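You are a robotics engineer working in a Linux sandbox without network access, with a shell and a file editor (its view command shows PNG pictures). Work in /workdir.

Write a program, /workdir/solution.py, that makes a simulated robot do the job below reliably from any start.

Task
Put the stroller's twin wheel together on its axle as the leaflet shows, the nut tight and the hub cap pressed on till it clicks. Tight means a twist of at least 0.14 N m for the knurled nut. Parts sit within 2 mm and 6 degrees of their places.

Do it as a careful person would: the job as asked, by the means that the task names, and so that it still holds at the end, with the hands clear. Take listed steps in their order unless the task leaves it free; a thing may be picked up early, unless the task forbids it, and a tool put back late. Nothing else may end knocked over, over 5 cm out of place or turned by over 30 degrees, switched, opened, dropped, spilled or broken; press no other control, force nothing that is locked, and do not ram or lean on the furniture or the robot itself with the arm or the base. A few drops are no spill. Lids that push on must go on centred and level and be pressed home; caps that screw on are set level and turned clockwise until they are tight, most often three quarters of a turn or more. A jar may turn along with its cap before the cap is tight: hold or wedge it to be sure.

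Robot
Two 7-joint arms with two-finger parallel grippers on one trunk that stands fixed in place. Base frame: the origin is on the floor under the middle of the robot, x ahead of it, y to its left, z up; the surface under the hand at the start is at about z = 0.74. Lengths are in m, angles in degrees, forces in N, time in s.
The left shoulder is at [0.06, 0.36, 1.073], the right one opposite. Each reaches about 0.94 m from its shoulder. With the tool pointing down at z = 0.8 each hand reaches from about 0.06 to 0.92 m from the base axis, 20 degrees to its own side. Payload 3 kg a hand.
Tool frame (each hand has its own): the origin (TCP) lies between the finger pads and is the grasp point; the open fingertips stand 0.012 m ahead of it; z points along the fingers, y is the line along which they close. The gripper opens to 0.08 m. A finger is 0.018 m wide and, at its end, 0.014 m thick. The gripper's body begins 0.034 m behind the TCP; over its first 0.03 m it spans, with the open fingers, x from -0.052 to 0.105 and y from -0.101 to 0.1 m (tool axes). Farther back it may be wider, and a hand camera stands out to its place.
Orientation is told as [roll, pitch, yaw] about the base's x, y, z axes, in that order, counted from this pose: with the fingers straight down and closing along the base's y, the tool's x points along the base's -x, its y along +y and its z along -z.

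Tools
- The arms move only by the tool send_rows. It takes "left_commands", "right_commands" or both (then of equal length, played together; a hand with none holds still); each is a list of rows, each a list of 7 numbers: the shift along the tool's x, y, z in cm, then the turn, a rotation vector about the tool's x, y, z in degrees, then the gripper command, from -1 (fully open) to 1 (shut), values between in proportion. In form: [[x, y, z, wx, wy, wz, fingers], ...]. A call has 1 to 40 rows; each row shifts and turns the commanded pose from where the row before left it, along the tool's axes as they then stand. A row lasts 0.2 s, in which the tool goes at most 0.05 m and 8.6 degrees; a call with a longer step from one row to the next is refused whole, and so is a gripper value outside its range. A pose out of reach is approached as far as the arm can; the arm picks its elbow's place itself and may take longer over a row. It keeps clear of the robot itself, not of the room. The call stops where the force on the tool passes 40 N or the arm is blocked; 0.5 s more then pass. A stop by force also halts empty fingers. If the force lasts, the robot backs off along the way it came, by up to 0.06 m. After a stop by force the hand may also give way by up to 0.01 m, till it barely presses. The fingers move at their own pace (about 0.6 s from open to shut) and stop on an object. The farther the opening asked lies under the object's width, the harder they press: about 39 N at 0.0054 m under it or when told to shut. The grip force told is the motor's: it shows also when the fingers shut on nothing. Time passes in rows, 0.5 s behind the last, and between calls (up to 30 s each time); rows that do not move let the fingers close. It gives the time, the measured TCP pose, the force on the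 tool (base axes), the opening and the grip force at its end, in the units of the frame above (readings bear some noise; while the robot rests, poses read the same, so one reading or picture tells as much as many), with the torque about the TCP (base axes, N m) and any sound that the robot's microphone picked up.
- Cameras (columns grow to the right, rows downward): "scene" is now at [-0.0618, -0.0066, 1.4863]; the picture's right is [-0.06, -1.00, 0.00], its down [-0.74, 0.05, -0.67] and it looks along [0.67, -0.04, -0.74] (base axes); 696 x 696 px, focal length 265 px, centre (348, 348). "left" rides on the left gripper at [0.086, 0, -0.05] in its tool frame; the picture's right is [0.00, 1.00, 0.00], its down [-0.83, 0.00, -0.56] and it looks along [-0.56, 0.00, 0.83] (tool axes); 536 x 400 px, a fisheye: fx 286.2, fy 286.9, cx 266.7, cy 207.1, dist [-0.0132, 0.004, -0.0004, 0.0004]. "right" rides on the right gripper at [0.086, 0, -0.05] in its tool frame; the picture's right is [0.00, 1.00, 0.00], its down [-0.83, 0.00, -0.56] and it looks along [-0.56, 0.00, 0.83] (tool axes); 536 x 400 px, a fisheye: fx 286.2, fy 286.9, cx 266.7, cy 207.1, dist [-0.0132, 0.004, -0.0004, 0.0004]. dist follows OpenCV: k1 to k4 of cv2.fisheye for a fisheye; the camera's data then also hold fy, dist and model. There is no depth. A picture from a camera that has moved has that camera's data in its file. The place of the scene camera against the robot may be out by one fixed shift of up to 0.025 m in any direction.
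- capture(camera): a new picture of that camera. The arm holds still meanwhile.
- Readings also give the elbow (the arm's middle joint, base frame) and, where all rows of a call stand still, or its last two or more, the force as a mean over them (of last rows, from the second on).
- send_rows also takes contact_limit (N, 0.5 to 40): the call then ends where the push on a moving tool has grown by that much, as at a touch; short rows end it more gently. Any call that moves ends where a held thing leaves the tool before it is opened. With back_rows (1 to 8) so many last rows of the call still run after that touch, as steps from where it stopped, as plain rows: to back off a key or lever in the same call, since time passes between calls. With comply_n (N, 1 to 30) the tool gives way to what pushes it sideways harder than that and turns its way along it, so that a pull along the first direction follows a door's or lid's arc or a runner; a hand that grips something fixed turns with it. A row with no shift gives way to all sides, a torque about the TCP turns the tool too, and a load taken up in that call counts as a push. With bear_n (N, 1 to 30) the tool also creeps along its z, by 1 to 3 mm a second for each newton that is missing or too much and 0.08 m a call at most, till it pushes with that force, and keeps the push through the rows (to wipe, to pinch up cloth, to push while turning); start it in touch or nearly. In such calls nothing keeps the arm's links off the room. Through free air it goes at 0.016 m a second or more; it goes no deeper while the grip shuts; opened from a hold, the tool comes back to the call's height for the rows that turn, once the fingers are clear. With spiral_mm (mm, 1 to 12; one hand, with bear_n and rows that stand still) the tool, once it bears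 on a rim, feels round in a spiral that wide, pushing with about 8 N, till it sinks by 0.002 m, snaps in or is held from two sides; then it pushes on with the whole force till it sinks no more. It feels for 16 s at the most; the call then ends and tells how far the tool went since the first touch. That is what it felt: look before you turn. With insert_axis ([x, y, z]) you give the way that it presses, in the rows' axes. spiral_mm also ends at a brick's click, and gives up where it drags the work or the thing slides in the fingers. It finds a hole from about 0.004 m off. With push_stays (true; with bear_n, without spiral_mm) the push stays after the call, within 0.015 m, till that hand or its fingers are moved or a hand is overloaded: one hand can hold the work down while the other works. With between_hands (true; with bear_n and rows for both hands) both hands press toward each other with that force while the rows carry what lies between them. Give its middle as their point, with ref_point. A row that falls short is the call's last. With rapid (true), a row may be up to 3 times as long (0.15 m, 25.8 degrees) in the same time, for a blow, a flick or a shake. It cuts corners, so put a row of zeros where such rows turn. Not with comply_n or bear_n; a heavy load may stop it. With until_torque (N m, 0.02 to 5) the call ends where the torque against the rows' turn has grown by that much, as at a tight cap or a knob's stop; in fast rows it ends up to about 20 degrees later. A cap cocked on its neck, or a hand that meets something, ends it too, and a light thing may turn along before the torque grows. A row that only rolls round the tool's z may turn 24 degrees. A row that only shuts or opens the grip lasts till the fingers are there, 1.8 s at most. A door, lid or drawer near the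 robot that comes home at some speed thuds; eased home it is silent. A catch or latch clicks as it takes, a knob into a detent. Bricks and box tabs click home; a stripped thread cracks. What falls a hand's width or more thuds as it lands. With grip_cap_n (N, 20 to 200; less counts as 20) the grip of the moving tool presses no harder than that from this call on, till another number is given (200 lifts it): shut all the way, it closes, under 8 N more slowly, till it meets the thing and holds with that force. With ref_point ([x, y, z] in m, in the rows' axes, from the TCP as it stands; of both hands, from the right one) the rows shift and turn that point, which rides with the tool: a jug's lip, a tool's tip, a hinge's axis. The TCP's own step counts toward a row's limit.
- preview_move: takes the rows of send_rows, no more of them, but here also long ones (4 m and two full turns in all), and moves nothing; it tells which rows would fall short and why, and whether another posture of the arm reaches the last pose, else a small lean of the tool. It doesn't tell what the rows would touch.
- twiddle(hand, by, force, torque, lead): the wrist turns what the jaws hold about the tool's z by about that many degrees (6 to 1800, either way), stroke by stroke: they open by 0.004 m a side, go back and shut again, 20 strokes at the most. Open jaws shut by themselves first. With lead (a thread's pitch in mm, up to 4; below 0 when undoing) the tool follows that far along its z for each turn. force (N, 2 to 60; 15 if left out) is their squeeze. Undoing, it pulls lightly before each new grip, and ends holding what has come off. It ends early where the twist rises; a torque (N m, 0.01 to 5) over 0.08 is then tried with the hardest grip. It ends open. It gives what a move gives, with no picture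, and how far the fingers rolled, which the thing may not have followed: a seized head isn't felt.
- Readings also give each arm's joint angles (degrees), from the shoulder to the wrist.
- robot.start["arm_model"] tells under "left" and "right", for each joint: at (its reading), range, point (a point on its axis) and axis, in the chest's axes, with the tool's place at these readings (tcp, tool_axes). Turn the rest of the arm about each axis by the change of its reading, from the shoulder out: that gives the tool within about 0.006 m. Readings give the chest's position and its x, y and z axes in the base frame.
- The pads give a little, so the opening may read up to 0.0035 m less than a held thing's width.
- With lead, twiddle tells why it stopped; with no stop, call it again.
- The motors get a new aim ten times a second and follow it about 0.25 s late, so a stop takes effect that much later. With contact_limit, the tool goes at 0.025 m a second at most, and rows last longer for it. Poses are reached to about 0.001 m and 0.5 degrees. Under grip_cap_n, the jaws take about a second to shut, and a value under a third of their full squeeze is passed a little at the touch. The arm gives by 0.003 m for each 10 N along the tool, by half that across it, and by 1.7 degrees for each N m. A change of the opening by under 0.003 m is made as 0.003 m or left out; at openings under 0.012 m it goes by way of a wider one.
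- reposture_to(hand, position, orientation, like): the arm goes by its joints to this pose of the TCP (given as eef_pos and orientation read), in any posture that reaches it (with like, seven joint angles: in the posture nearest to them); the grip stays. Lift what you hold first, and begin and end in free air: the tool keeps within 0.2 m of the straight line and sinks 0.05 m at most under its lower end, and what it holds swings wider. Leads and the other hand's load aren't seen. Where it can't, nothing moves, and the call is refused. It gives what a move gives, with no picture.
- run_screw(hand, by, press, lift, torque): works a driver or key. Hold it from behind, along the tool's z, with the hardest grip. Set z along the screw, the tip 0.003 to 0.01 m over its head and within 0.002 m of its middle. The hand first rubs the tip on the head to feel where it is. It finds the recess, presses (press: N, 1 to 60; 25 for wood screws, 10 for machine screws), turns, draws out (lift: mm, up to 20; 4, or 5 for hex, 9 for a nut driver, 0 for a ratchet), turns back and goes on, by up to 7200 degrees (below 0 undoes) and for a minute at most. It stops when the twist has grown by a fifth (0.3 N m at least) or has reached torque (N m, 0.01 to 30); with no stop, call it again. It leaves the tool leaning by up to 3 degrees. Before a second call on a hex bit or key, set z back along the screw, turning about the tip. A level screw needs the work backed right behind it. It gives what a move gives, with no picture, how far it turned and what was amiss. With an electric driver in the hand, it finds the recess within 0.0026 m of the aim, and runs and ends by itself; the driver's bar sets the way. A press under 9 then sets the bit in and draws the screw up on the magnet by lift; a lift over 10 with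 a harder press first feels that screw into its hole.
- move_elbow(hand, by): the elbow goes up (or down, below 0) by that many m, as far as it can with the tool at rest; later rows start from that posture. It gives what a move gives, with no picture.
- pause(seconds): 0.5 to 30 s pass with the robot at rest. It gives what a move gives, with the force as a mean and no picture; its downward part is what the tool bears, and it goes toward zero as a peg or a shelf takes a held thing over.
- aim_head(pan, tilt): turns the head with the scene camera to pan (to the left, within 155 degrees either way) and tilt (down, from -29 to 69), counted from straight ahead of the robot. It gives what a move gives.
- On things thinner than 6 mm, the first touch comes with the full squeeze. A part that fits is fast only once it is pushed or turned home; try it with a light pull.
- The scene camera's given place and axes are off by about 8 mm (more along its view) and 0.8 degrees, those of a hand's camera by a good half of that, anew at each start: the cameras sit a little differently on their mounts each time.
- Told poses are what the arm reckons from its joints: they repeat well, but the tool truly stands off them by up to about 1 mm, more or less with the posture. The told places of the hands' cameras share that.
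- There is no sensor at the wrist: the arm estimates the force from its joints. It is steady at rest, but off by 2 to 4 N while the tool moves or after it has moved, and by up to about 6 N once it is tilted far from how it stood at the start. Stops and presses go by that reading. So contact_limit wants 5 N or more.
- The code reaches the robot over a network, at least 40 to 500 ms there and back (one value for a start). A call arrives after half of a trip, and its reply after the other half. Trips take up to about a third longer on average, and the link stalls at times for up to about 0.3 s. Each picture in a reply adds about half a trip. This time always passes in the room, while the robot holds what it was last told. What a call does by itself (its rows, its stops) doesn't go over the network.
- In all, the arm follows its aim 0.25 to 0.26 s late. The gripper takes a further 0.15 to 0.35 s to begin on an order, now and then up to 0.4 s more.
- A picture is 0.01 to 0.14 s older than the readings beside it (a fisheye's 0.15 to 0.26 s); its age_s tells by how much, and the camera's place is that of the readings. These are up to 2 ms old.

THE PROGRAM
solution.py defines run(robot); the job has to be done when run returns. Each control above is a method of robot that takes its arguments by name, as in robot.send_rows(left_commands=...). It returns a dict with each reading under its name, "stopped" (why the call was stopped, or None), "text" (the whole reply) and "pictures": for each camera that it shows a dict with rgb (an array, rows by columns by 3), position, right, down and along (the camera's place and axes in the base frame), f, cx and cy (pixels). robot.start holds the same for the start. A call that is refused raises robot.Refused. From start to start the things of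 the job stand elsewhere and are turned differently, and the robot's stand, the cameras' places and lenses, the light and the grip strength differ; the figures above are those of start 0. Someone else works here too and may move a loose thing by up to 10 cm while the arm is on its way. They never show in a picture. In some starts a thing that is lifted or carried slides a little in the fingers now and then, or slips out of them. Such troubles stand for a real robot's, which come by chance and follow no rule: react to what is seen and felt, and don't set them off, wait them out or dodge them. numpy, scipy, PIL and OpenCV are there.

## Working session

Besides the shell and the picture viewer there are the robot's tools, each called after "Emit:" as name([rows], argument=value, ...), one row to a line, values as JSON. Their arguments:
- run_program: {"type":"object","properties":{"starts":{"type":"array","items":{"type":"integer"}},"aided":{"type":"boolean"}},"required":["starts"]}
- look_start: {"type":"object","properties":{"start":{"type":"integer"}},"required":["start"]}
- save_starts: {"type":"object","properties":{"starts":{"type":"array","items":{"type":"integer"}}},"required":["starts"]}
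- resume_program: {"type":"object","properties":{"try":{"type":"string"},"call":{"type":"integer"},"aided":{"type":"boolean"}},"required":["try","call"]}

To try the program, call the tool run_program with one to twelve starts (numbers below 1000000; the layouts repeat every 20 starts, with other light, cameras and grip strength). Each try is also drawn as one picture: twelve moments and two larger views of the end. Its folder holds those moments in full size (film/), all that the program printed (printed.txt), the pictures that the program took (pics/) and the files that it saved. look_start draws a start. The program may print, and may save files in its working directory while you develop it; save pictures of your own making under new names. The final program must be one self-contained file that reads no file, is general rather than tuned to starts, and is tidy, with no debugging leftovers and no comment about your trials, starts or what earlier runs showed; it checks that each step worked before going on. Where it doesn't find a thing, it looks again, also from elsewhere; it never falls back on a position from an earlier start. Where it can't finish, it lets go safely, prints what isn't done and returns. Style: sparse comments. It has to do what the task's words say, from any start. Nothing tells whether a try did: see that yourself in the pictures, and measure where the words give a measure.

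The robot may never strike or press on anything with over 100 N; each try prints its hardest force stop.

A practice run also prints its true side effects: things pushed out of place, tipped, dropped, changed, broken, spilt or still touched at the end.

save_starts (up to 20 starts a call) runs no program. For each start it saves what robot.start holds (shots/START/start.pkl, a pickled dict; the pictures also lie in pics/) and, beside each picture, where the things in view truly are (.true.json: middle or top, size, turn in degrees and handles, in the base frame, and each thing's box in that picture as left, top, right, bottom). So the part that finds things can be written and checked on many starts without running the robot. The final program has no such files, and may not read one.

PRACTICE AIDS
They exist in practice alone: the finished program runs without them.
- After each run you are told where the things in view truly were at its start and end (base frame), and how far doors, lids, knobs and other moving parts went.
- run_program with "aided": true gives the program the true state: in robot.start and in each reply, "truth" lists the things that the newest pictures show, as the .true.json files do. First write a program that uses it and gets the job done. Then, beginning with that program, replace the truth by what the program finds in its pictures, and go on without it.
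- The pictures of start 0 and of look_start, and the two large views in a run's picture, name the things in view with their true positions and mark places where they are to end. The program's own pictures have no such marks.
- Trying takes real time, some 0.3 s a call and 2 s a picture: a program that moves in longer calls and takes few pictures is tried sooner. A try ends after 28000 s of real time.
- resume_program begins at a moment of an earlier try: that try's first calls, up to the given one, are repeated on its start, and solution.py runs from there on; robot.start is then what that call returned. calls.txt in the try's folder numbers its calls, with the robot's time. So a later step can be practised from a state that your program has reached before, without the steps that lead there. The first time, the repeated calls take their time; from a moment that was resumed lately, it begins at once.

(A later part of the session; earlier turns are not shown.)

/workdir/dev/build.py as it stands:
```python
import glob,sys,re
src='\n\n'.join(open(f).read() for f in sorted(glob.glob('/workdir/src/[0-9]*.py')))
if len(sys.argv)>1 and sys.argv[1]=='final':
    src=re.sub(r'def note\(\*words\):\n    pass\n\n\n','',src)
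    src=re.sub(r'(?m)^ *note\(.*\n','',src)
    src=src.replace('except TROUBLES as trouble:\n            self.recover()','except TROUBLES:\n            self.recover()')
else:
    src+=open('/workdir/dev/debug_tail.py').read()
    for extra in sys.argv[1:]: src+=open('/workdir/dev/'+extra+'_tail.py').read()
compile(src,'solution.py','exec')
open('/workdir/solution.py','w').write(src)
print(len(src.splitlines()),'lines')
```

View /workdir/runs/029_start508/film.png

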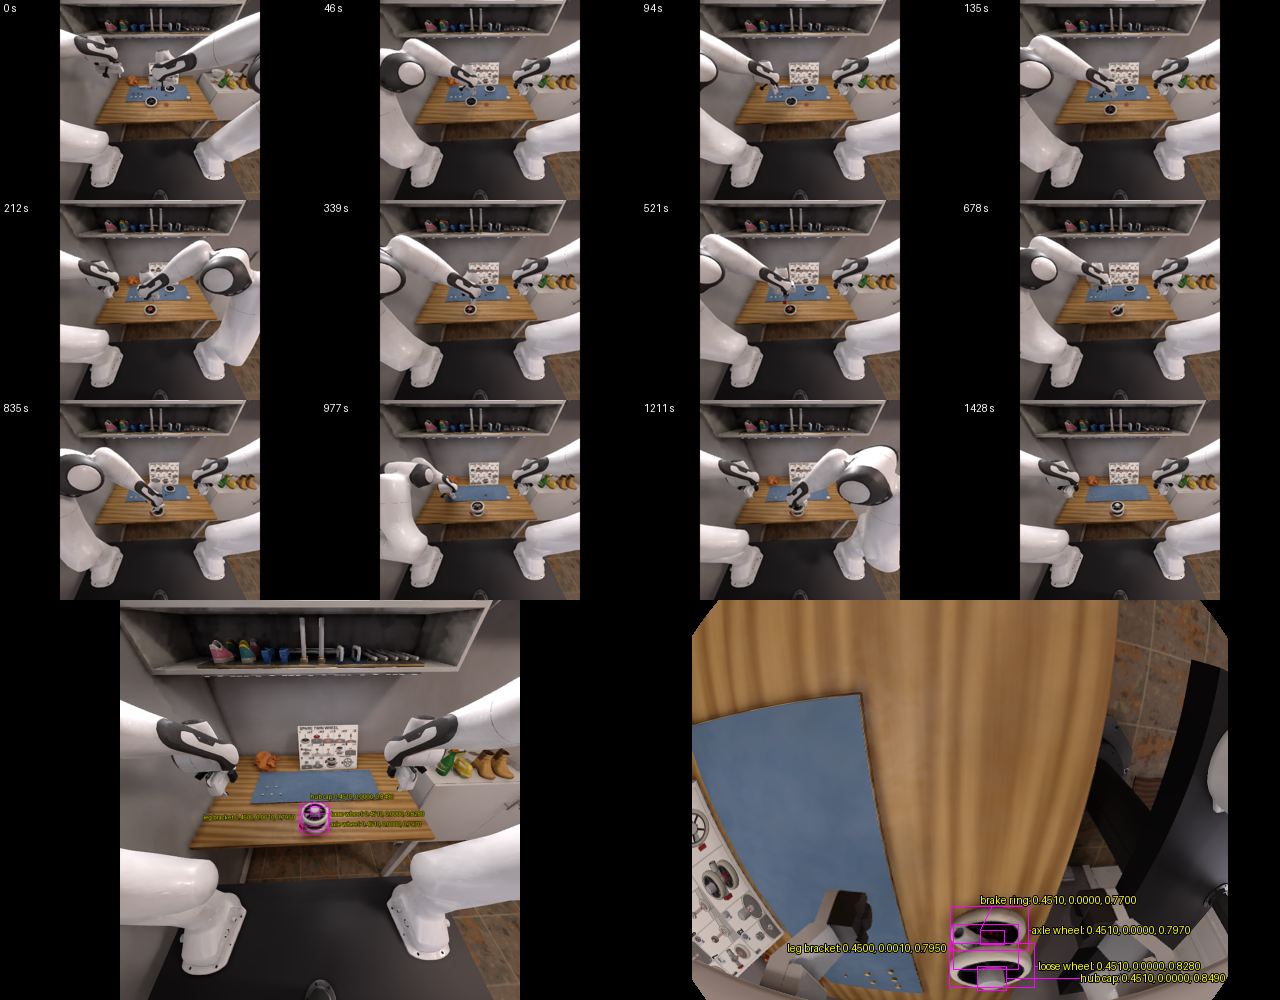

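```bash
cd /workdir; cat dev/press.py dev/slips.py dev/spir.py; ls runs/029_start508; head -c 1500 runs/029_start508/calls.txt; grep -n -i "40 N\|force on\|passed" runs/029_start508/calls.txt runs/029_start510/calls.txt | cut -c1-400 | head
```

```text
import pickle,numpy as np,glob,sys
for f in sorted(glob.glob('/workdir/runs/%s_*/tap.pkl'%sys.argv[1])):
    log=pickle.load(open(f,'rb')); out=[]
    for n,(name,k,r) in enumerate(log):
        for key in r:
            if 'leant' in key: out.append('#%d %s'%(n,key[4:]))
            if 'reach' in key and name!='move_elbow': out.append('#%d %s'%(n,r[key]))
    last=[r for _,_,r in log if 'time_s' in r][-1]
    ey=[max(abs(r[h+'_elbow'][1]) for _,_,r in log if h+'_elbow' in r) for h in('left','right')]
    print(f.split('/')[3],'elbow y %.3f %.3f'%tuple(ey),last.get('hardest press of base, trunk or arm so far'),last.get('stops so far'),out[:5])
import glob,re,sys,collections
H=collections.Counter()
for f in sorted(glob.glob('/workdir/runs/0*/log.txt')):
    run=f.split('/')[-2]
    if int(run[:3])<int(sys.argv[1]): continue
    L=open(f).read().splitlines(); out=[]
    for i,l in enumerate(L):
        if 'HEARD' in l: H[l.split('HEARD')[1]]+=1
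        m=re.search(r'SETBACK the (.*) slipped',l)
        if m:
            key=m.group(1).split()[-1][:5]; res='?'
            for k in L[i+1:]:
                if ' grip ' in k and key in k: 
                    t=re.search(r' t(\d+) .* T(\d+)',k); res='t%s/T%s'%t.groups() if t else '?'; break
                if ' == ' in k: res='onaxle'; break
            out.append(key+':'+res)
    if out: print(run,*out)
print(H)
import glob,re,sys,collections
for f in sorted(glob.glob('/workdir/runs/0*/log.txt')):
    run=f.split('/')[-2]
    if int(run[:3])<int(sys.argv[1]): continue
    L=open(f).read().splitlines(); out=[]; part=''
    for i,l in enumerate(L):
        if ' == ' in l: part=l.split()[-1][:5]
        if 'SPIRAL' in l:
            p=L[i-1].split(); w=l.split()
            why='sank' if 'sank' in l else 'LIMIT' if 'limit' in l else ' '.join(w[11:16])
            out.append('%s:%s %s>%s %s|'%(part,p[3],p[5],w[4],why))
    print(run[4:],*out)
calls.txt
film
film.png
pics
printed.txt
solution.py
1 1.0 s send_rows
2 2.7 s send_rows
3 4.6 s send_rows
4 6.4 s send_rows
5 8.3 s send_rows
6 9.3 s send_rows
7 9.4 s capture
8 11.4 s send_rows
9 12.4 s send_rows
10 12.6 s capture
11 14.5 s send_rows
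12 15.6 s send_rows
13 15.7 s capture
14 17.6 s send_rows
15 19.5 s send_rows
16 21.4 s send_rows
17 23.2 s send_rows
18 24.3 s send_rows
19 24.4 s capture
20 26.3 s send_rows
21 27.4 s send_rows
22 27.5 s capture
23 29.4 s send_rows
24 30.5 s send_rows
25 30.6 s capture
26 33.8 s send_rows
27 34.8 s send_rows
28 35.0 s capture
29 37.3 s send_rows
30 38.3 s send_rows
31 38.5 s capture
32 40.3 s send_rows
33 41.6 s reposture_to
34 42.6 s send_rows
35 42.8 s capture
36 44.7 s send_rows
37 45.7 s send_rows
38 45.9 s capture
39 47.8 s send_rows
40 49.0 s send_rows
41 49.2 s capture
42 51.3 s send_rows
43 52.5 s reposture_to
44 53.6 s send_rows
45 53.7 s capture
46 55.7 s send_rows
47 57.3 s send_rows
48 59.4 s send_rows
49 61.6 s send_rows
50 62.7 s send_rows
51 62.8 s capture
52 65.3 s send_rows
53 66.3 s send_rows
54 66.4 s capture
55 68.2 s send_rows
56 69.2 s send_rows
57 69.3 s capture
58 71.1 s send_rows
59 72.3 s reposture_to
60 73.4 s send_rows
61 73.5 s capture
62 75.5 s send_rows
63 76.5 s send_rows
64 76.7 s capture
65 78.6 s send_rows
66 79.8 s reposture_to
67 80.8 s send_rows
68 81.0 s capture
69 87.5 s send_rows
70 90.1 s send_rows
71 92.2 s reposture_to
72 93.9 s send_rows
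73 96.3 s send_rows
74 98.1 s send_rows
75 98.2 s capture
76 99.6 s send_rows
77 100.6 s send_row
```

Emit:
run_program(starts=[511,512,513,514,515,516,517,519,523,528,530,538])

```text
start 511: the program ran to its end; ended at 1392 s after 850 calls; force stops 0; side effects: none; picture: runs/030_start511/film.png
truly, at the start (base frame, m): axle wheel middle [0.668, -0.065, 0.807], turned -90.0 degrees; brake ring middle [0.574, 0.067, 0.754], turned 75.0 degrees; nylon washer middle [0.623, 0.16, 0.759], turned -90.0 degrees; ball bearing middle [0.693, 0.195, 0.761], turned -90.0 degrees; spacer sleeve middle [0.835, 0.196, 0.761], turned -113.0 degrees; ball bearing middle [0.693, 0.255, 0.761], turned -90.0 degrees; nylon washer middle [0.623, 0.215, 0.759], turned -90.0 degrees; loose wheel middle [0.77, -0.257, 0.763], turned -116.0 degrees; nylon washer middle [0.623, 0.27, 0.759], turned -90.0 degrees; leg bracket middle [0.81, 0.02, 0.766], turned 80.0 degrees; knurled nut middle [0.513, -0.081, 0.746], turned 68.0 degrees; hub cap middle [0.592, -0.379, 0.765], turned 150.0 degrees; blue work board middle [0.708, -0.065, 0.749], turned -90.0 degrees; twin wheel leaflet middle [0.992, -0.083, 0.873], turned -91.0 degrees
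truly, at the end (base frame, m): axle wheel middle [0.671, -0.062, 0.807], turned -92.0 degrees; brake ring middle [0.671, -0.061, 0.78], turned 52.0 degrees; loose wheel middle [0.671, -0.061, 0.838], turned -79.0 degrees; nylon washer middle [0.671, -0.061, 0.853], turned -133.0 degrees; leg bracket middle [0.67, -0.06, 0.805], turned -52.0 degrees; knurled nut middle [0.671, -0.062, 0.862], turned -68.0 degrees; hub cap middle [0.671, -0.061, 0.859], turned -160.0 degrees; blue work board middle [0.709, -0.064, 0.749], turned -90.0 degrees
The twin wheel is assembled, with the nut tight and the cap clicked on.

start 512: the program ran to its end; ended at 1302 s after 872 calls; force stops 0; side effects: none; picture: runs/030_start512/film.png
truly, at the start (base frame, m): axle wheel middle [0.668, -0.065, 0.807], turned -90.0 degrees; brake ring middle [0.486, -0.084, 0.744], turned 110.0 degrees; nylon washer middle [0.623, 0.16, 0.759], turned -90.0 degrees; ball bearing middle [0.693, 0.195, 0.761], turned -90.0 degrees; spacer sleeve middle [0.699, 0.069, 0.761], turned -13.0 degrees; ball bearing middle [0.693, 0.255, 0.761], turned -90.0 degrees; nylon washer middle [0.623, 0.215, 0.759], turned -90.0 degrees; loose wheel middle [0.718, -0.245, 0.763], turned 7.0 degrees; nylon washer middle [0.623, 0.27, 0.759], turned -90.0 degrees; leg bracket middle [0.778, 0.082, 0.766], turned -82.0 degrees; knurled nut middle [0.521, -0.009, 0.746], turned -32.0 degrees; hub cap middle [0.563, -0.388, 0.765], turned 22.0 degrees; blue work board middle [0.708, -0.065, 0.749], turned -90.0 degrees
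truly, at the end (base frame, m): axle wheel middle [0.67, -0.065, 0.807], turned -89.0 degrees; brake ring middle [0.67, -0.065, 0.78], turned -145.0 degrees; loose wheel middle [0.67, -0.065, 0.838], turned 18.0 degrees; leg bracket middle [0.671, -0.064, 0.805], turned -101.0 degrees; knurled nut middle [0.67, -0.065, 0.862], turned 84.0 degrees; hub cap middle [0.67, -0.065, 0.859], turned 73.0 degrees; blue work board middle [0.709, -0.065, 0.749], turned -90.0 degrees
The twin wheel is assembled, with the nut tight and the cap clicked on.

start 513: the program ran to its end; ended at 1606 s after 833 calls; force stops 0; side effects: none; picture: runs/030_start513/film.png
truly, at the start (base frame, m): axle wheel middle [0.586, 0.014, 0.807], turned -178.0 degrees; brake ring middle [0.498, 0.14, 0.751], turned 135.0 degrees; nylon washer middle [0.573, 0.21, 0.759], turned -90.0 degrees; ball bearing middle [0.643, 0.245, 0.761], turned -90.0 degrees; spacer sleeve middle [0.79, 0.214, 0.761], turned 110.0 degrees; ball bearing middle [0.643, 0.305, 0.761], turned -90.0 degrees; nylon washer middle [0.573, 0.265, 0.759], turned -90.0 degrees; loose wheel middle [0.724, -0.177, 0.763], turned 77.0 degrees; nylon washer middle [0.573, 0.32, 0.759], turned -90.0 degrees; leg bracket middle [0.764, 0.042, 0.766], turned -118.0 degrees; knurled nut middle [0.536, -0.095, 0.756], turned 165.0 degrees; hub cap middle [0.602, -0.348, 0.765], turned 93.0 degrees; blue work board middle [0.658, -0.015, 0.749], turned -90.0 degrees
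truly, at the end (base frame, m): axle wheel middle [0.582, 0.013, 0.807], turned -178.0 degrees; brake ring middle [0.582, 0.013, 0.78], turned 48.0 degrees; loose wheel middle [0.582, 0.013, 0.838], turned 106.0 degrees; nylon washer middle [0.582, 0.013, 0.853], turned -135.0 degrees; leg bracket middle [0.583, 0.014, 0.805], turned -113.0 degrees; knurled nut middle [0.582, 0.013, 0.862], turned -18.0 degrees; hub cap middle [0.582, 0.013, 0.859], turned 133.0 degrees
The twin wheel is assembled, with the nut tight and the cap clicked on.

start 514: the program ran to its end; ended at 1473 s after 847 calls; force stops 0; side effects: none; picture: runs/030_start514/film.png
truly, at the start (base frame, m): axle wheel middle [0.668, -0.069, 0.807], turned -89.0 degrees; brake ring middle [0.543, 0.052, 0.751], turned -71.0 degrees; nylon washer middle [0.62, 0.156, 0.759], turned -89.0 degrees; ball bearing middle [0.689, 0.192, 0.761], turned -89.0 degrees; spacer sleeve middle [0.775, 0.277, 0.761], turned 136.0 degrees; ball bearing middle [0.689, 0.252, 0.761], turned -89.0 degrees; nylon washer middle [0.619, 0.211, 0.759], turned -89.0 degrees; loose wheel middle [0.804, -0.271, 0.763], turned 91.0 degrees; nylon washer middle [0.618, 0.266, 0.759], turned -89.0 degrees; leg bracket middle [0.81, 0.033, 0.766], turned -76.0 degrees; knurled nut middle [0.551, -0.094, 0.752], turned -87.0 degrees; hub cap middle [0.677, -0.448, 0.765], turned -109.0 degrees; blue work board middle [0.708, -0.068, 0.749], turned -89.0 degrees
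truly, at the end (base frame, m): axle wheel middle [0.669, -0.066, 0.807], turned -90.0 degrees; brake ring middle [0.669, -0.066, 0.78], turned -143.0 degrees; loose wheel middle [0.669, -0.066, 0.838], turned 140.0 degrees; nylon washer middle [0.669, -0.066, 0.853], turned -130.0 degrees; leg bracket middle [0.67, -0.065, 0.805], turned -104.0 degrees; knurled nut middle [0.669, -0.066, 0.862], turned 73.0 degrees; hub cap middle [0.669, -0.066, 0.859], turned -59.0 degrees; blue work board middle [0.709, -0.068, 0.749], turned -89.0 degrees
The twin wheel is assembled, with the nut tight and the cap clicked on.

start 515: the program ran to its end; ended at 1305 s after 812 calls; force stops 1, the hardest at 40 N; side effects: none; picture: runs/030_start515/film.png
truly, at the start (base frame, m): axle wheel middle [0.59, -0.138, 0.805], turned -167.0 degrees; brake ring middle [0.671, 0.095, 0.754], turned 2.0 degrees; nylon washer middle [0.673, 0.21, 0.759], turned -90.0 degrees; ball bearing middle [0.743, 0.245, 0.761], turned -90.0 degrees; spacer sleeve middle [0.884, 0.288, 0.761], turned -147.0 degrees; ball bearing middle [0.743, 0.305, 0.761], turned -90.0 degrees; nylon washer middle [0.673, 0.265, 0.759], turned -90.0 degrees; loose wheel middle [0.793, -0.215, 0.763], turned -70.0 degrees; nylon washer middle [0.673, 0.32, 0.759], turned -90.0 degrees; leg bracket middle [0.788, -0.022, 0.766], turned 7.0 degrees; knurled nut middle [0.617, 0.018, 0.756], turned 108.0 degrees; hub cap middle [0.698, -0.371, 0.765], turned 90.0 degrees; blue work board middle [0.758, -0.015, 0.749], turned -90.0 degrees
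truly, at the end (base frame, m): axle wheel middle [0.467, -0.08, 0.797], turned -163.0 degrees; brake ring middle [0.467, -0.08, 0.77], turned -16.0 degrees; loose wheel middle [0.467, -0.081, 0.828], turned -46.0 degrees; leg bracket middle [0.466, -0.079, 0.795], turned -76.0 degrees; knurled nut middle [0.467, -0.08, 0.852], turned -86.0 degrees; hub cap middle [0.467, -0.081, 0.849], turned 143.0 degrees
The twin wheel is assembled, with the nut tight and the cap clicked on.

start 516: the program ran to its end; ended at 1314 s after 850 calls; force stops 0; side effects: none; picture: runs/030_start516/film.png
truly, at the start (base frame, m): axle wheel middle [0.489, -0.058, 0.805], turned -65.0 degrees; brake ring middle [0.564, 0.094, 0.754], turned -70.0 degrees; nylon washer middle [0.573, 0.16, 0.759], turned -90.0 degrees; ball bearing middle [0.643, 0.195, 0.761], turned -90.0 degrees; spacer sleeve middle [0.735, 0.327, 0.761], turned -73.0 degrees; ball bearing middle [0.643, 0.255, 0.761], turned -90.0 degrees; nylon washer middle [0.573, 0.215, 0.759], turned -90.0 degrees; loose wheel middle [0.682, -0.278, 0.763], turned -178.0 degrees; nylon washer middle [0.573, 0.27, 0.759], turned -90.0 degrees; leg bracket middle [0.781, -0.068, 0.766], turned 78.0 degrees; knurled nut middle [0.625, -0.049, 0.756], turned -16.0 degrees; hub cap middle [0.581, -0.434, 0.765], turned -73.0 degrees; blue work board middle [0.658, -0.065, 0.749], turned -90.0 degrees
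truly, at the end (base frame, m): axle wheel middle [0.419, -0.055, 0.797], turned -122.0 degrees; brake ring middle [0.419, -0.056, 0.77], turned -149.0 degrees; loose wheel middle [0.419, -0.055, 0.828], turned 164.0 degrees; nylon washer middle [0.419, -0.055, 0.843], turned 166.0 degrees; leg bracket middle [0.42, -0.054, 0.795], turned -138.0 degrees; knurled nut middle [0.419, -0.055, 0.852], turned 55.0 degrees; hub cap middle [0.419, -0.055, 0.849], turned -22.0 degrees; blue work board middle [0.658, -0.065, 0.749], turned -90.0 degrees
truly, parts that move: shoe proofer bottle trigger turns from 0 (shut) to 20 (open) degrees: -0 at the start, -0 to -0 on the way, -0 at the end
The twin wheel is assembled, with the nut tight and the cap clicked on.

start 517: the program ran to its end; ended at 1514 s after 800 calls; force stops 0; side effects: none; picture: runs/030_start517/film.png
truly, at the start (base frame, m): axle wheel middle [0.668, -0.065, 0.807], turned -90.0 degrees; brake ring middle [0.667, 0.092, 0.754], turned -18.0 degrees; nylon washer middle [0.623, 0.16, 0.759], turned -90.0 degrees; ball bearing middle [0.693, 0.195, 0.761], turned -90.0 degrees; spacer sleeve middle [0.833, 0.168, 0.761], turned -16.0 degrees; ball bearing middle [0.693, 0.255, 0.761], turned -90.0 degrees; nylon washer middle [0.623, 0.215, 0.759], turned -90.0 degrees; loose wheel middle [0.743, -0.265, 0.763], turned -70.0 degrees; nylon washer middle [0.623, 0.27, 0.759], turned -90.0 degrees; leg bracket middle [0.778, 0.082, 0.766], turned -82.0 degrees; knurled nut middle [0.504, -0.061, 0.746], turned 58.0 degrees; hub cap middle [0.587, -0.35, 0.765], turned -144.0 degrees; blue work board middle [0.708, -0.065, 0.749], turned -90.0 degrees; twin wheel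 leaflet middle [0.981, -0.036, 0.873], turned -92.0 degrees
truly, at the end (base frame, m): axle wheel middle [0.671, -0.063, 0.807], turned -92.0 degrees; brake ring middle [0.671, -0.063, 0.78], turned -41.0 degrees; loose wheel middle [0.671, -0.063, 0.838], turned -51.0 degrees; nylon washer middle [0.671, -0.063, 0.853], turned -95.0 degrees; leg bracket middle [0.671, -0.061, 0.805], turned -105.0 degrees; knurled nut middle [0.671, -0.063, 0.862], turned -102.0 degrees; hub cap middle [0.671, -0.063, 0.859], turned -103.0 degrees; blue work board middle [0.709, -0.064, 0.749], turned -90.0 degrees
The twin wheel is assembled, with the nut tight and the cap clicked on.

start 519: the program ran to its end; ended at 1344 s after 794 calls; force stops 0; side effects: none; picture: runs/030_start519/film.png
truly, at the start (base frame, m): axle wheel middle [0.619, -0.069, 0.807], turned -89.0 degrees; brake ring middle [0.532, 0.052, 0.754], turned -88.0 degrees; nylon washer middle [0.572, 0.155, 0.759], turned -89.0 degrees; ball bearing middle [0.642, 0.191, 0.761], turned -89.0 degrees; spacer sleeve middle [0.574, 0.108, 0.761], turned 127.0 degrees; ball bearing middle [0.641, 0.251, 0.761], turned -89.0 degrees; nylon washer middle [0.571, 0.21, 0.759], turned -89.0 degrees; loose wheel middle [0.724, -0.265, 0.763], turned -162.0 degrees; nylon washer middle [0.571, 0.265, 0.759], turned -89.0 degrees; leg bracket middle [0.769, 0.06, 0.766], turned -110.0 degrees; knurled nut middle [0.502, -0.16, 0.752], turned 93.0 degrees; hub cap middle [0.498, -0.373, 0.761], turned -88.0 degrees; blue work board middle [0.659, -0.069, 0.749], turned -89.0 degrees; twin wheel leaflet middle [0.938, -0.065, 0.873], turned -90.0 degrees
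truly, at the end (base frame, m): axle wheel middle [0.621, -0.069, 0.807], turned -91.0 degrees; brake ring middle [0.621, -0.069, 0.78], turned -102.0 degrees; loose wheel middle [0.621, -0.069, 0.838], turned -122.0 degrees; nylon washer middle [0.621, -0.069, 0.853], turned -123.0 degrees; leg bracket middle [0.621, -0.067, 0.805], turned -105.0 degrees; knurled nut middle [0.621, -0.069, 0.862], turned -115.0 degrees; hub cap middle [0.621, -0.069, 0.859], turned 5.0 degrees; blue work board middle [0.66, -0.068, 0.749], turned -90.0 degrees
The twin wheel is assembled, with the nut tight and the cap clicked on.

start 523: the program ran to its end; ended at 1496 s after 895 calls; force stops 0; side effects: none; picture: runs/030_start523/film.png
truly, at the start (base frame, m): axle wheel middle [0.668, 0.035, 0.807], turned -90.0 degrees; brake ring middle [0.585, 0.17, 0.754], turned -171.0 degrees; nylon washer middle [0.623, 0.26, 0.759], turned -90.0 degrees; ball bearing middle [0.693, 0.295, 0.761], turned -90.0 degrees; spacer sleeve middle [0.874, 0.258, 0.746], turned -91.0 degrees; ball bearing middle [0.693, 0.355, 0.761], turned -90.0 degrees; nylon washer middle [0.623, 0.315, 0.759], turned -90.0 degrees; loose wheel middle [0.767, -0.177, 0.763], turned -122.0 degrees; nylon washer middle [0.623, 0.37, 0.759], turned -90.0 degrees; leg bracket middle [0.821, 0.135, 0.766], turned 108.0 degrees; knurled nut middle [0.552, -0.035, 0.753], turned 58.0 degrees; hub cap middle [0.706, -0.323, 0.765], turned 47.0 degrees; blue work board middle [0.708, 0.035, 0.749], turned -90.0 degrees
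truly, at the end (base frame, m): axle wheel middle [0.67, 0.037, 0.807], turned -91.0 degrees; brake ring middle [0.67, 0.037, 0.78], turned 155.0 degrees; loose wheel middle [0.67, 0.038, 0.838], turned -90.0 degrees; nylon washer middle [0.67, 0.038, 0.853], turned -148.0 degrees; leg bracket middle [0.67, 0.039, 0.805], turned -100.0 degrees; knurled nut middle [0.67, 0.037, 0.862], turned -165.0 degrees; hub cap middle [0.67, 0.038, 0.859], turned 89.0 degrees
truly, parts that move: shoe proofer bottle trigger turns from 0 (shut) to 20 (open) degrees: -0 at the start, -0 to -0 on the way, -0 at the end
The twin wheel is assembled, with the nut tight and the cap clicked on.

start 528: the program ran to its end; ended at 1306 s after 881 calls; force stops 0; side effects: none; picture: runs/030_start528/film.png
truly, at the start (base frame, m): axle wheel middle [0.576, 0.07, 0.804], turned 138.0 degrees; brake ring middle [0.546, -0.105, 0.744], turned 91.0 degrees; nylon washer middle [0.673, 0.21, 0.759], turned -90.0 degrees; ball bearing middle [0.743, 0.245, 0.761], turned -90.0 degrees; spacer sleeve middle [0.721, 0.191, 0.761], turned -102.0 degrees; ball bearing middle [0.743, 0.305, 0.761], turned -90.0 degrees; nylon washer middle [0.673, 0.265, 0.759], turned -90.0 degrees; loose wheel middle [0.807, -0.179, 0.763], turned 89.0 degrees; nylon washer middle [0.673, 0.32, 0.759], turned -90.0 degrees; leg bracket middle [0.854, 0.155, 0.766], turned 85.0 degrees; knurled nut middle [0.697, -0.113, 0.756], turned 59.0 degrees; hub cap middle [0.619, -0.378, 0.765], turned 66.0 degrees; blue work board middle [0.758, -0.015, 0.749], turned -90.0 degrees; twin wheel leaflet middle [1.027, -0.112, 0.873], turned -89.0 degrees
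truly, at the end (base frame, m): axle wheel middle [0.475, 0.087, 0.797], turned 119.0 degrees; brake ring middle [0.475, 0.087, 0.77], turned 94.0 degrees; loose wheel middle [0.475, 0.087, 0.828], turned 98.0 degrees; nylon washer middle [0.475, 0.087, 0.843], turned -137.0 degrees; leg bracket middle [0.477, 0.088, 0.795], turned -159.0 degrees; knurled nut middle [0.475, 0.087, 0.852], turned -161.0 degrees; hub cap middle [0.475, 0.087, 0.849], turned 118.0 degrees
The twin wheel is assembled, with the nut tight and the cap clicked on.

start 530: the program ran to its end; ended at 1276 s after 836 calls; force stops 0; side effects: none; picture: runs/030_start530/film.png
truly, at the start (base frame, m): axle wheel middle [0.533, -0.069, 0.804], turned -85.0 degrees; brake ring middle [0.654, 0.076, 0.754], turned -54.0 degrees; nylon washer middle [0.623, 0.16, 0.759], turned -90.0 degrees; ball bearing middle [0.693, 0.195, 0.761], turned -90.0 degrees; spacer sleeve middle [0.753, 0.18, 0.761], turned -69.0 degrees; ball bearing middle [0.693, 0.255, 0.761], turned -90.0 degrees; nylon washer middle [0.623, 0.215, 0.759], turned -90.0 degrees; loose wheel middle [0.755, -0.157, 0.763], turned -152.0 degrees; nylon washer middle [0.623, 0.27, 0.759], turned -90.0 degrees; leg bracket middle [0.838, 0.1, 0.766], turned -93.0 degrees; knurled nut middle [0.618, -0.21, 0.756], turned -90.0 degrees; hub cap middle [0.651, -0.435, 0.765], turned -170.0 degrees; blue work board middle [0.708, -0.065, 0.749], turned -90.0 degrees
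truly, at the end (base frame, m): axle wheel middle [0.452, -0.049, 0.797], turned -120.0 degrees; brake ring middle [0.452, -0.05, 0.77], turned -110.0 degrees; loose wheel middle [0.452, -0.049, 0.828], turned -157.0 degrees; nylon washer middle [0.452, -0.049, 0.843], turned -160.0 degrees; leg bracket middle [0.451, -0.048, 0.795], turned -72.0 degrees; knurled nut middle [0.452, -0.049, 0.852], turned 32.0 degrees; hub cap middle [0.452, -0.049, 0.849], turned -117.0 degrees; blue work board middle [0.708, -0.065, 0.749], turned -90.0 degrees
truly, parts that move: shoe proofer bottle trigger turns from 0 (shut) to 20 (open) degrees: -0 at the start, -0 to -0 on the way, -0 at the end
The twin wheel is assembled, with the nut tight and the cap clicked on.

start 538: the program ran to its end; ended at 1317 s after 835 calls; force stops 0; side effects: none; picture: runs/030_start538/film.png
truly, at the start (base frame, m): axle wheel middle [0.523, -0.019, 0.803], turned -22.0 degrees; brake ring middle [0.695, 0.084, 0.754], turned -141.0 degrees; nylon washer middle [0.62, 0.163, 0.759], turned -89.0 degrees; ball bearing middle [0.69, 0.199, 0.761], turned -89.0 degrees; spacer sleeve middle [0.795, 0.289, 0.761], turned 45.0 degrees; ball bearing middle [0.688, 0.259, 0.761], turned -89.0 degrees; nylon washer middle [0.619, 0.218, 0.759], turned -89.0 degrees; loose wheel middle [0.776, -0.189, 0.763], turned -167.0 degrees; nylon washer middle [0.618, 0.273, 0.759], turned -89.0 degrees; leg bracket middle [0.83, 0.04, 0.766], turned 79.0 degrees; knurled nut middle [0.609, -0.178, 0.756], turned -146.0 degrees; hub cap middle [0.605, -0.383, 0.765], turned 42.0 degrees; blue work board middle [0.709, -0.061, 0.749], turned -89.0 degrees; twin wheel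 leaflet middle [0.996, -0.1, 0.873], turned -91.0 degrees
truly, at the end (base frame, m): axle wheel middle [0.45, -0.025, 0.797], turned -31.0 degrees; brake ring middle [0.45, -0.026, 0.77], turned -174.0 degrees; loose wheel middle [0.45, -0.026, 0.828], turned -145.0 degrees; nylon washer middle [0.45, -0.026, 0.843], turned -138.0 degrees; leg bracket middle [0.451, -0.025, 0.795], turned -141.0 degrees; knurled nut middle [0.45, -0.025, 0.852], turned 1.0 degrees; hub cap middle [0.45, -0.026, 0.849], turned 93.0 degrees; blue work board middle [0.709, -0.061, 0.749], turned -89.0 degrees
The twin wheel is assembled, with the nut tight and the cap clicked on.
```

```bash
cd /workdir/dev; python3 spir.py 20 | cut -c1-400; cat call.py; python3 call.py 028_start308 366 371 | cut -c1-700;  python3 call.py 028_start310 195 200 | cut -c1-700
```

```text
start10 ring:enter 2.5>48.4 sank| beari:enter 2.1>46.9 sank| wheel:enter 2.6>39.1 sank| washe:enter 1.9>8.7 |
start12 beari:enter 1.5>42.6 sank| wheel:enter 2.0>37.5 sank|
start15 washe:enter 2.7>40.9 sank| washe:enter 1.6>35.8 sank|
start2 wheel:sink 25.0>-0.3 | washe:enter 1.2>7.4 sank|
start3 washe:enter 2.3>44.9 sank|
start30 ring:enter 1.9>47.8 sank| beari:enter 2.1>46.9 |
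start4
start43 sleev:enter 1.5>49.6 sank| beari:enter 1.9>42.8 sank|
start63 wheel:enter 2.2>37.8 sank| washe:enter 1.0>7.8 sank|
start7 washe:enter 1.6>43.0 sank| sleev:enter 1.6>49.4 sank|
start200
start201 brack:sink 10.8>-4.1 |
start205 ring:enter 1.8>49.1 sank| sleev:enter 2.0>50.1 sank|
start206 ring:enter 2.0>48.4 sank| beari:enter 2.0>46.4 sank| brack:sink 10.8>-4.6 | beari:enter 1.5>42.9 sank| wheel:enter 3.0>38.6 sank|
start208 brack:sink 12.6>-4.5 LIMIT| washe:enter 1.5>38.9 sank| washe:enter 1.5>9.2 sank|
start211 washe:enter 1.3>38.6 sank|
start213 brack:sink 9.8>-5.0 sank| wheel:sink 25.2>0.1 sank|
start216 ring:enter 2.8>48.8 sank| washe:enter 0.9>42.5 sank| beari:enter 1.3>47.0 sank| sleev:enter 1.7>49.4 sank| beari:enter 1.4>43.3 sank| washe:enter 1.7>9.6 sank|
start217 sleev:enter 1.2>49.3 sank|
start219
start3
start83
start0
start11
start12
start13
start17
start2
start4
start7
start0
start11
start12
start13
start17
start2
start4
start5
start7
start9
start9
start9
start308 sleev:enter 1.8>51.0 sank| brack:sink 12.3>-4.2 LIMIT| beari:enter 2.2>43.3 sank| washe:enter 0.7>37.6 sank|
start310 washe:enter 2.3>41.3 LIMIT| beari:enter 1.3>45.6 sank| beari:enter 2.0>42.4 | wheel:enter 1.7>38.2 sank|
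start318 washe:enter 1.0>43.8 sank| beari:enter 1.8>45.0 sank| washe:enter 0.2>37.9 sank| washe:enter 1.4>9.4 |
start404 washe:enter -0.9>9.2 sank|
start407
start412 brack:sink 10.5>-4.0 sank| beari:enter 1.3>41.4 sank|
start420 brack:sink 9.3>-4.6 | wheel:sink 25.7>-0.4 sank|
start422 beari:enter 1.6>42.9 sank|
start423 sleev:enter 1.4>50.2 sank|
start429
start431
start435 washe:enter 1.0>43.2 sank| sleev:enter 1.8>53.2 sank| beari:enter 2.3>44.8 sank| washe:enter 3.0>37.1 sank| washe:enter 1.5>8.2 sank|
import pickle,sys,numpy as np
np.set_printoptions(suppress=True,precision=2,linewidth=200)
log=pickle.load(open(f'/workdir/runs/{sys.argv[1]}/tap.pkl','rb'))
for n in range(int(sys.argv[2]),int(sys.argv[3])+1):
    name,k,r=log[n]
    hand='left' if 'left_commands' in k or k.get('camera')=='left' or k.get('hand')=='left' else 'right'
    rows=k.get(hand+'_commands')
    opts={a:b for a,b in k.items() if 'commands' not in a}
    if name=='capture': print(n,'capture',hand); continue
    print(n,name,hand,len(rows) if rows else '',np.array(rows)[:,:6].sum(0) if rows else '',round(rows[-1][6],2) if rows else '',opts,'->','t%.0f'%r['time_s'],r[hand+'_eef_pos'],r[hand+'_orientation'],'F',r[hand+'_wrist_force'],'M',r[hand+'_moment'],'w',r[hand+'_grip_width'],(r['stopped'] or '')[:int(sys.argv[4]) if len(sys.argv)>4 else 60],r.get('heard') or '')
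366 send_rows left 2 [0. 0. 0. 0. 0. 0.] 1.0 {} -> t634 [0.5211, 0.0766, 0.8824] [-0.1, -0.5, 143.4] F [0.3, 1.6, -0.4] M [-0.32, 0.0, -0.06] w 0.0371  
367 capture left
368 send_rows left 39 [ 0.06  0.01  5.84  0.   -0.   -0.  ] 1.0 {'contact_limit': 6} -> t642 [0.5206, 0.0769, 0.8363] [-0.1, -0.5, 143.4] F [-0.3, 1.1, -1.4] M [-0.22, -0.19, -0.1] w 0.0371 stopped in row 34 (left hand): the force on the tool changed 
369 send_rows left 2 [0. 0. 0. 0. 0. 0.] 1.0 {'bear_n': 7, 'spiral_mm': 2, 'insert_axis': [0.008726535498373936, 0.0017452619091421193, 0.9999604000354533]} -> t648 [0.5234, 0.0777, 0.8198] [-0.1, -0.4, 143.4] F [-0.9, 0.4, -0.1] M [-0.28, -0.27, -0.12] w 0.0371 stopped in row 2 (left hand): the force on the tool passed i 
370 send_rows left 2 [0. 0. 0. 0. 0. 0.] -0.21 {} -> t650 [0.5234, 0.0777, 0.8198] [-0.1, -0.4, 143.4] F [-0.4, 0.6, -0.6] M [-0.27, -0.25, -0.13] w 0.049  
371 send_rows left 2 [0. 0. 0. 0. 0. 0.] -0.21 {} -> t651 [0.5234, 0.0777, 0.8198] [-0.1, -0.4, 143.4] F [-0.4, 0.6, -0.4] M [-0.26, -0.25, -0.13] w 0.049  
195 capture left
196 send_rows left 4 [ 0.18  0.04  1.19 -0.17 -0.68  0.01] 1.0 {} -> t289 [0.4586, -0.0353, 0.8645] [0.0, -7.7, -94.9] F [-1.2, 0.3, 2.2] M [0.09, -0.05, 0.14] w 0.019  
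197 send_rows left 14 [ 0.14 -0.    1.05 -0.    0.    0.  ] 1.0 {'contact_limit': 6} -> t292 [0.4586, -0.0357, 0.8586] [0.0, -7.6, -94.9] F [-0.6, -0.2, 0.5] M [0.11, 0.05, 0.0] w 0.0188 stopped in row 11 (left hand): the force on the tool changed 
198 send_rows left 2 [0. 0. 0. 0. 0. 0.] 1.0 {'bear_n': 7, 'spiral_mm': 3, 'insert_axis': [0.13225639025712244, 0.0, 0.9912155402515415]} -> t306 [0.4618, -0.0315, 0.8196] [0.0, -7.6, -94.8] F [-2.3, 1.2, 1.2] M [-0.02, -0.22, 0.02] w 0.0188 stopped in row 2 (left hand): the force on the tool passed i 
199 send_rows left 2 [0. 0. 0. 0. 0. 0.] 1.0 {} -> t308 [0.4617, -0.0317, 0.8196] [0.0, -7.7, -94.9] F [-2.0, 1.0, 0.4] M [-0.01, -0.21, 0.01] w 0.0188  
200 capture left
```

```bash
cd /workdir; cat dev/recover_tail.py; echo ------; cat dev/debug_tail.py; echo -----; cat dev/lg.sh; ls runs | tail -70 | tr '\n' ' '
```

```text
def _truth(kind, near):
    ts = [t for t in _S.get('now', []) if t['name'] == _NAMES[kind.name]]
    return min(ts, key=lambda t: apart(np.array(t['centre']), near)) if ts else None
def _tumble(self, part, rng):
    arm = self.pick_up(part).arm
    spot = self.bench.free_spots(part, arm.hand, 0)[0]
    if part.kind is BRACKET:
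        yaw = arm.middle_yaw(spot) + rng.uniform(-20, 20); x = arm.hold.R[:, 0]
        pose = tool_pose(np.r_[spot[:2], 0.93], yaw, *(rng.uniform(45, 60) * np.abs(x[[1, 0]])))
    else:
        pose = tool_pose(np.r_[spot[:2], 0.93], -90 * SIDE[arm.hand] + rng.uniform(-20, 20), rng.uniform(60, 80))
    pose = pose.shifted([0, max(0, 0.1 - pose.p[1] * SIDE[arm.hand]) * SIDE[arm.hand] * 0, 0])
    self.travel(arm, pose)
    low = max(self.bench.lift_needed(self.bench.without(part).heights(0.01), arm.aim.place(BODY)) + 0.015, 0.83 - arm.aim.p[2])
    arm.lower(arm.aim.shifted(low * UP), 5 * MM, 10)
    arm.unclasp(); arm.rest(8); arm.withdraw()
    part.lose(spot); note('TUMBLED', part.kind.name)
def _fetch(self, part):
    arm = self.fetch(part); arm.look()
    t = _truth(part.kind, arm.carried.middle); note('FETCHED', arm.carried)
    print('->', t and int(t['tilt']), end='; ')
    self.lay_down(arm)
def _collect(self):
    for arm in self.arms:
        arm.move(tool_pose([min(arm.aim.p[0], 0.46), arm.aim.p[1], 0.98]))
    self.take_stock(*SURVEYS[0]); self.stand_axle()
    rng = np.random.default_rng(int(abs(self.arms[0].mount_fix[0]) * 1e9))
    for kind, n in ((CAP, 2), (NUT, 2), (BEARING, 3), (SPACER, 1)):
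        part = [t for t in self.bench.things if t.kind is kind][0]
        for _ in range(n):
            if self.attempt(_tumble, self, part, rng):
                self.views_of(part.pose.p); t = _truth(kind, part.pose.p)
                note('SAMPLE', kind.name, t); print(kind.name.split()[-1], t and int(t['tilt']), end=' ')
                if not t or 20 < t['tilt'] < (181 if kind is CAP else 160):
                    if not any(self.attempt(_fetch, self, part) for _ in range(3)): print('FAILED', end='; '); break
                else: print(end='; ')
Job.work = _collect
------


# ======== practice logging (not part of the final program)
import pickle as _pickle, traceback as _tb, time as _time
_S = dict(log=[], truth={}, t=0.0, n=0, lines=[])
_NAMES = {'twin wheel': 'axle wheel', 'axle wheel': 'axle wheel', 'loose wheel': 'loose wheel', 'brake ring': 'brake ring', 'washer': 'nylon washer', 'bearing': 'ball bearing',
          'spacer sleeve': 'spacer sleeve', 'leg bracket': 'leg bracket', 'knurled nut': 'knurled nut', 'hub cap': 'hub cap'}
def Held(arm, kind, hold):
    return Thing(kind, arm.pose @ hold)
def _show(x):
    if not isinstance(x, Thing):
        return str(x)
    c = x.middle if not x.kind.handle else x.pose.place(31 * MM * UP)
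    s = '[%s %.3f,%.3f,%.4f t%.0f q%.2f' % (x.kind.name.split()[-1][:5], *c, x.pose.tilt, x.score)
    ts = [t for t in _S.get('now', []) if t['name'] == _NAMES[x.kind.name]]
    if ts:
        t = min(ts, key=lambda t: np.linalg.norm(t['centre'] - c))
        s += ' err %.1f,%.1f,%.1f T%d' % (*((c - t['centre']) / MM), t['tilt'])
        if x.kind is NUT: s += ' axleyaw %s' % [t['yaw'] for t in _S['now'] if t['name'] == 'axle wheel']
    return s + ']'
def note(*w):
    np.set_printoptions(suppress=True, linewidth=200, precision=2)
    _S['lines'].append('%4.0f #%d p%d ' % (_S['t'], _S['n'], _S.get('pics', 0) - 1) + ' '.join(map(_show, w)))
class _Tap:
    def __init__(s, robot):
        s._r = robot; s.start = robot.start; s.Refused = robot.Refused
        _S['log'].append(('start', {}, robot.start))
    def __getattr__(s, name):
        f = getattr(s._r, name)
        def call(**k):
            r = f(**k); _S['n'] += 1
            _S['t'] = r.get('time_s', _S['t'])
            if name == 'capture':
                _S['pics'] = _S.get('pics', 0) + 1
                if 'truth' in r: _S['now'] = [t for t in r['truth'] if 'size' in t]
            _S['log'].append((name, k, r))
            odd = [key for key in r if 'leant' in key or 'slip' in key or ('reach' in key and name == 'send_rows')]
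            st = r.get('stopped')
            if odd or (st and 'as much as was asked' not in st and 'until_torque' not in k and 'spiral_mm' not in k): note('!!', (st or '')[:170], odd)
            if r.get('heard'): note('HEARD', r['heard'])
            return r
        return call
_run = run
def run(robot):
    t0 = _time.process_time()
    try:
        _run(_Tap(robot))
    except Exception:
        note('CRASH', _tb.format_exc()[-900:]); print(_tb.format_exc()[-600:])
    finally:
        open('log.txt', 'w').write('\n'.join(_S['lines']) + '\n')
        _pickle.dump(_S['log'], open('tap.pkl', 'wb'))
        print('cpu %.0f s; flags:' % (_time.process_time() - t0), ' | '.join(l[5:90].replace("SETBACK the","") for l in _S["lines"] if "left the tool" not in l and any(k in l for k in ("SETBACK", "!!", "COAX", "NOT ENT")))[:_S.get("flagw", 400)], 'spirals', sum('SPIRAL' in l for l in _S['lines']))
-----
#!/bin/bash
# usage: lg.sh run from_call to_call [width]
awk -v a=$2 -v b=$3 '{n=substr($2,2)+0; if(n>=a && n<=b) print}' /workdir/runs/$1/log.txt | sed -e 's/the commanded pose is now.*//' -e 's/^ *[0-9]* //' -e 's/ q0.00//' | tr -s ' ' | cut -c1-${4:-170}
022_start3 022_start83 023_start301 023_start302 023_start303 023_start305 023_start306 023_start308 023_start309 023_start310 023_start314 023_start315 023_start318 023_start319 024_start0 024_start11 024_start12 024_start13 024_start17 024_start2 024_start4 024_start7 025_start0 025_start11 025_start12 025_start13 025_start17 025_start2 025_start4 025_start5 025_start7 025_start9 026_start9 027_start9 028_start308 028_start310 028_start318 028_start404 028_start407 028_start412 028_start420 028_start422 028_start423 028_start429 028_start431 028_start435 029_start500 029_start501 029_start502 029_start503 029_start504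 029_start505 029_start506 029_start507 029_start508 029_start509 029_start510 029_start518 030_start511 030_start512 030_start513 030_start514 030_start515 030_start516 030_start517 030_start519 030_start523 030_start528 030_start530 030_start538 
```

```bash
cd /workdir; cmp solution.py dev/final_029.py && echo same; python3 dev/build.py recover
```

```text
same
1965 lines
```

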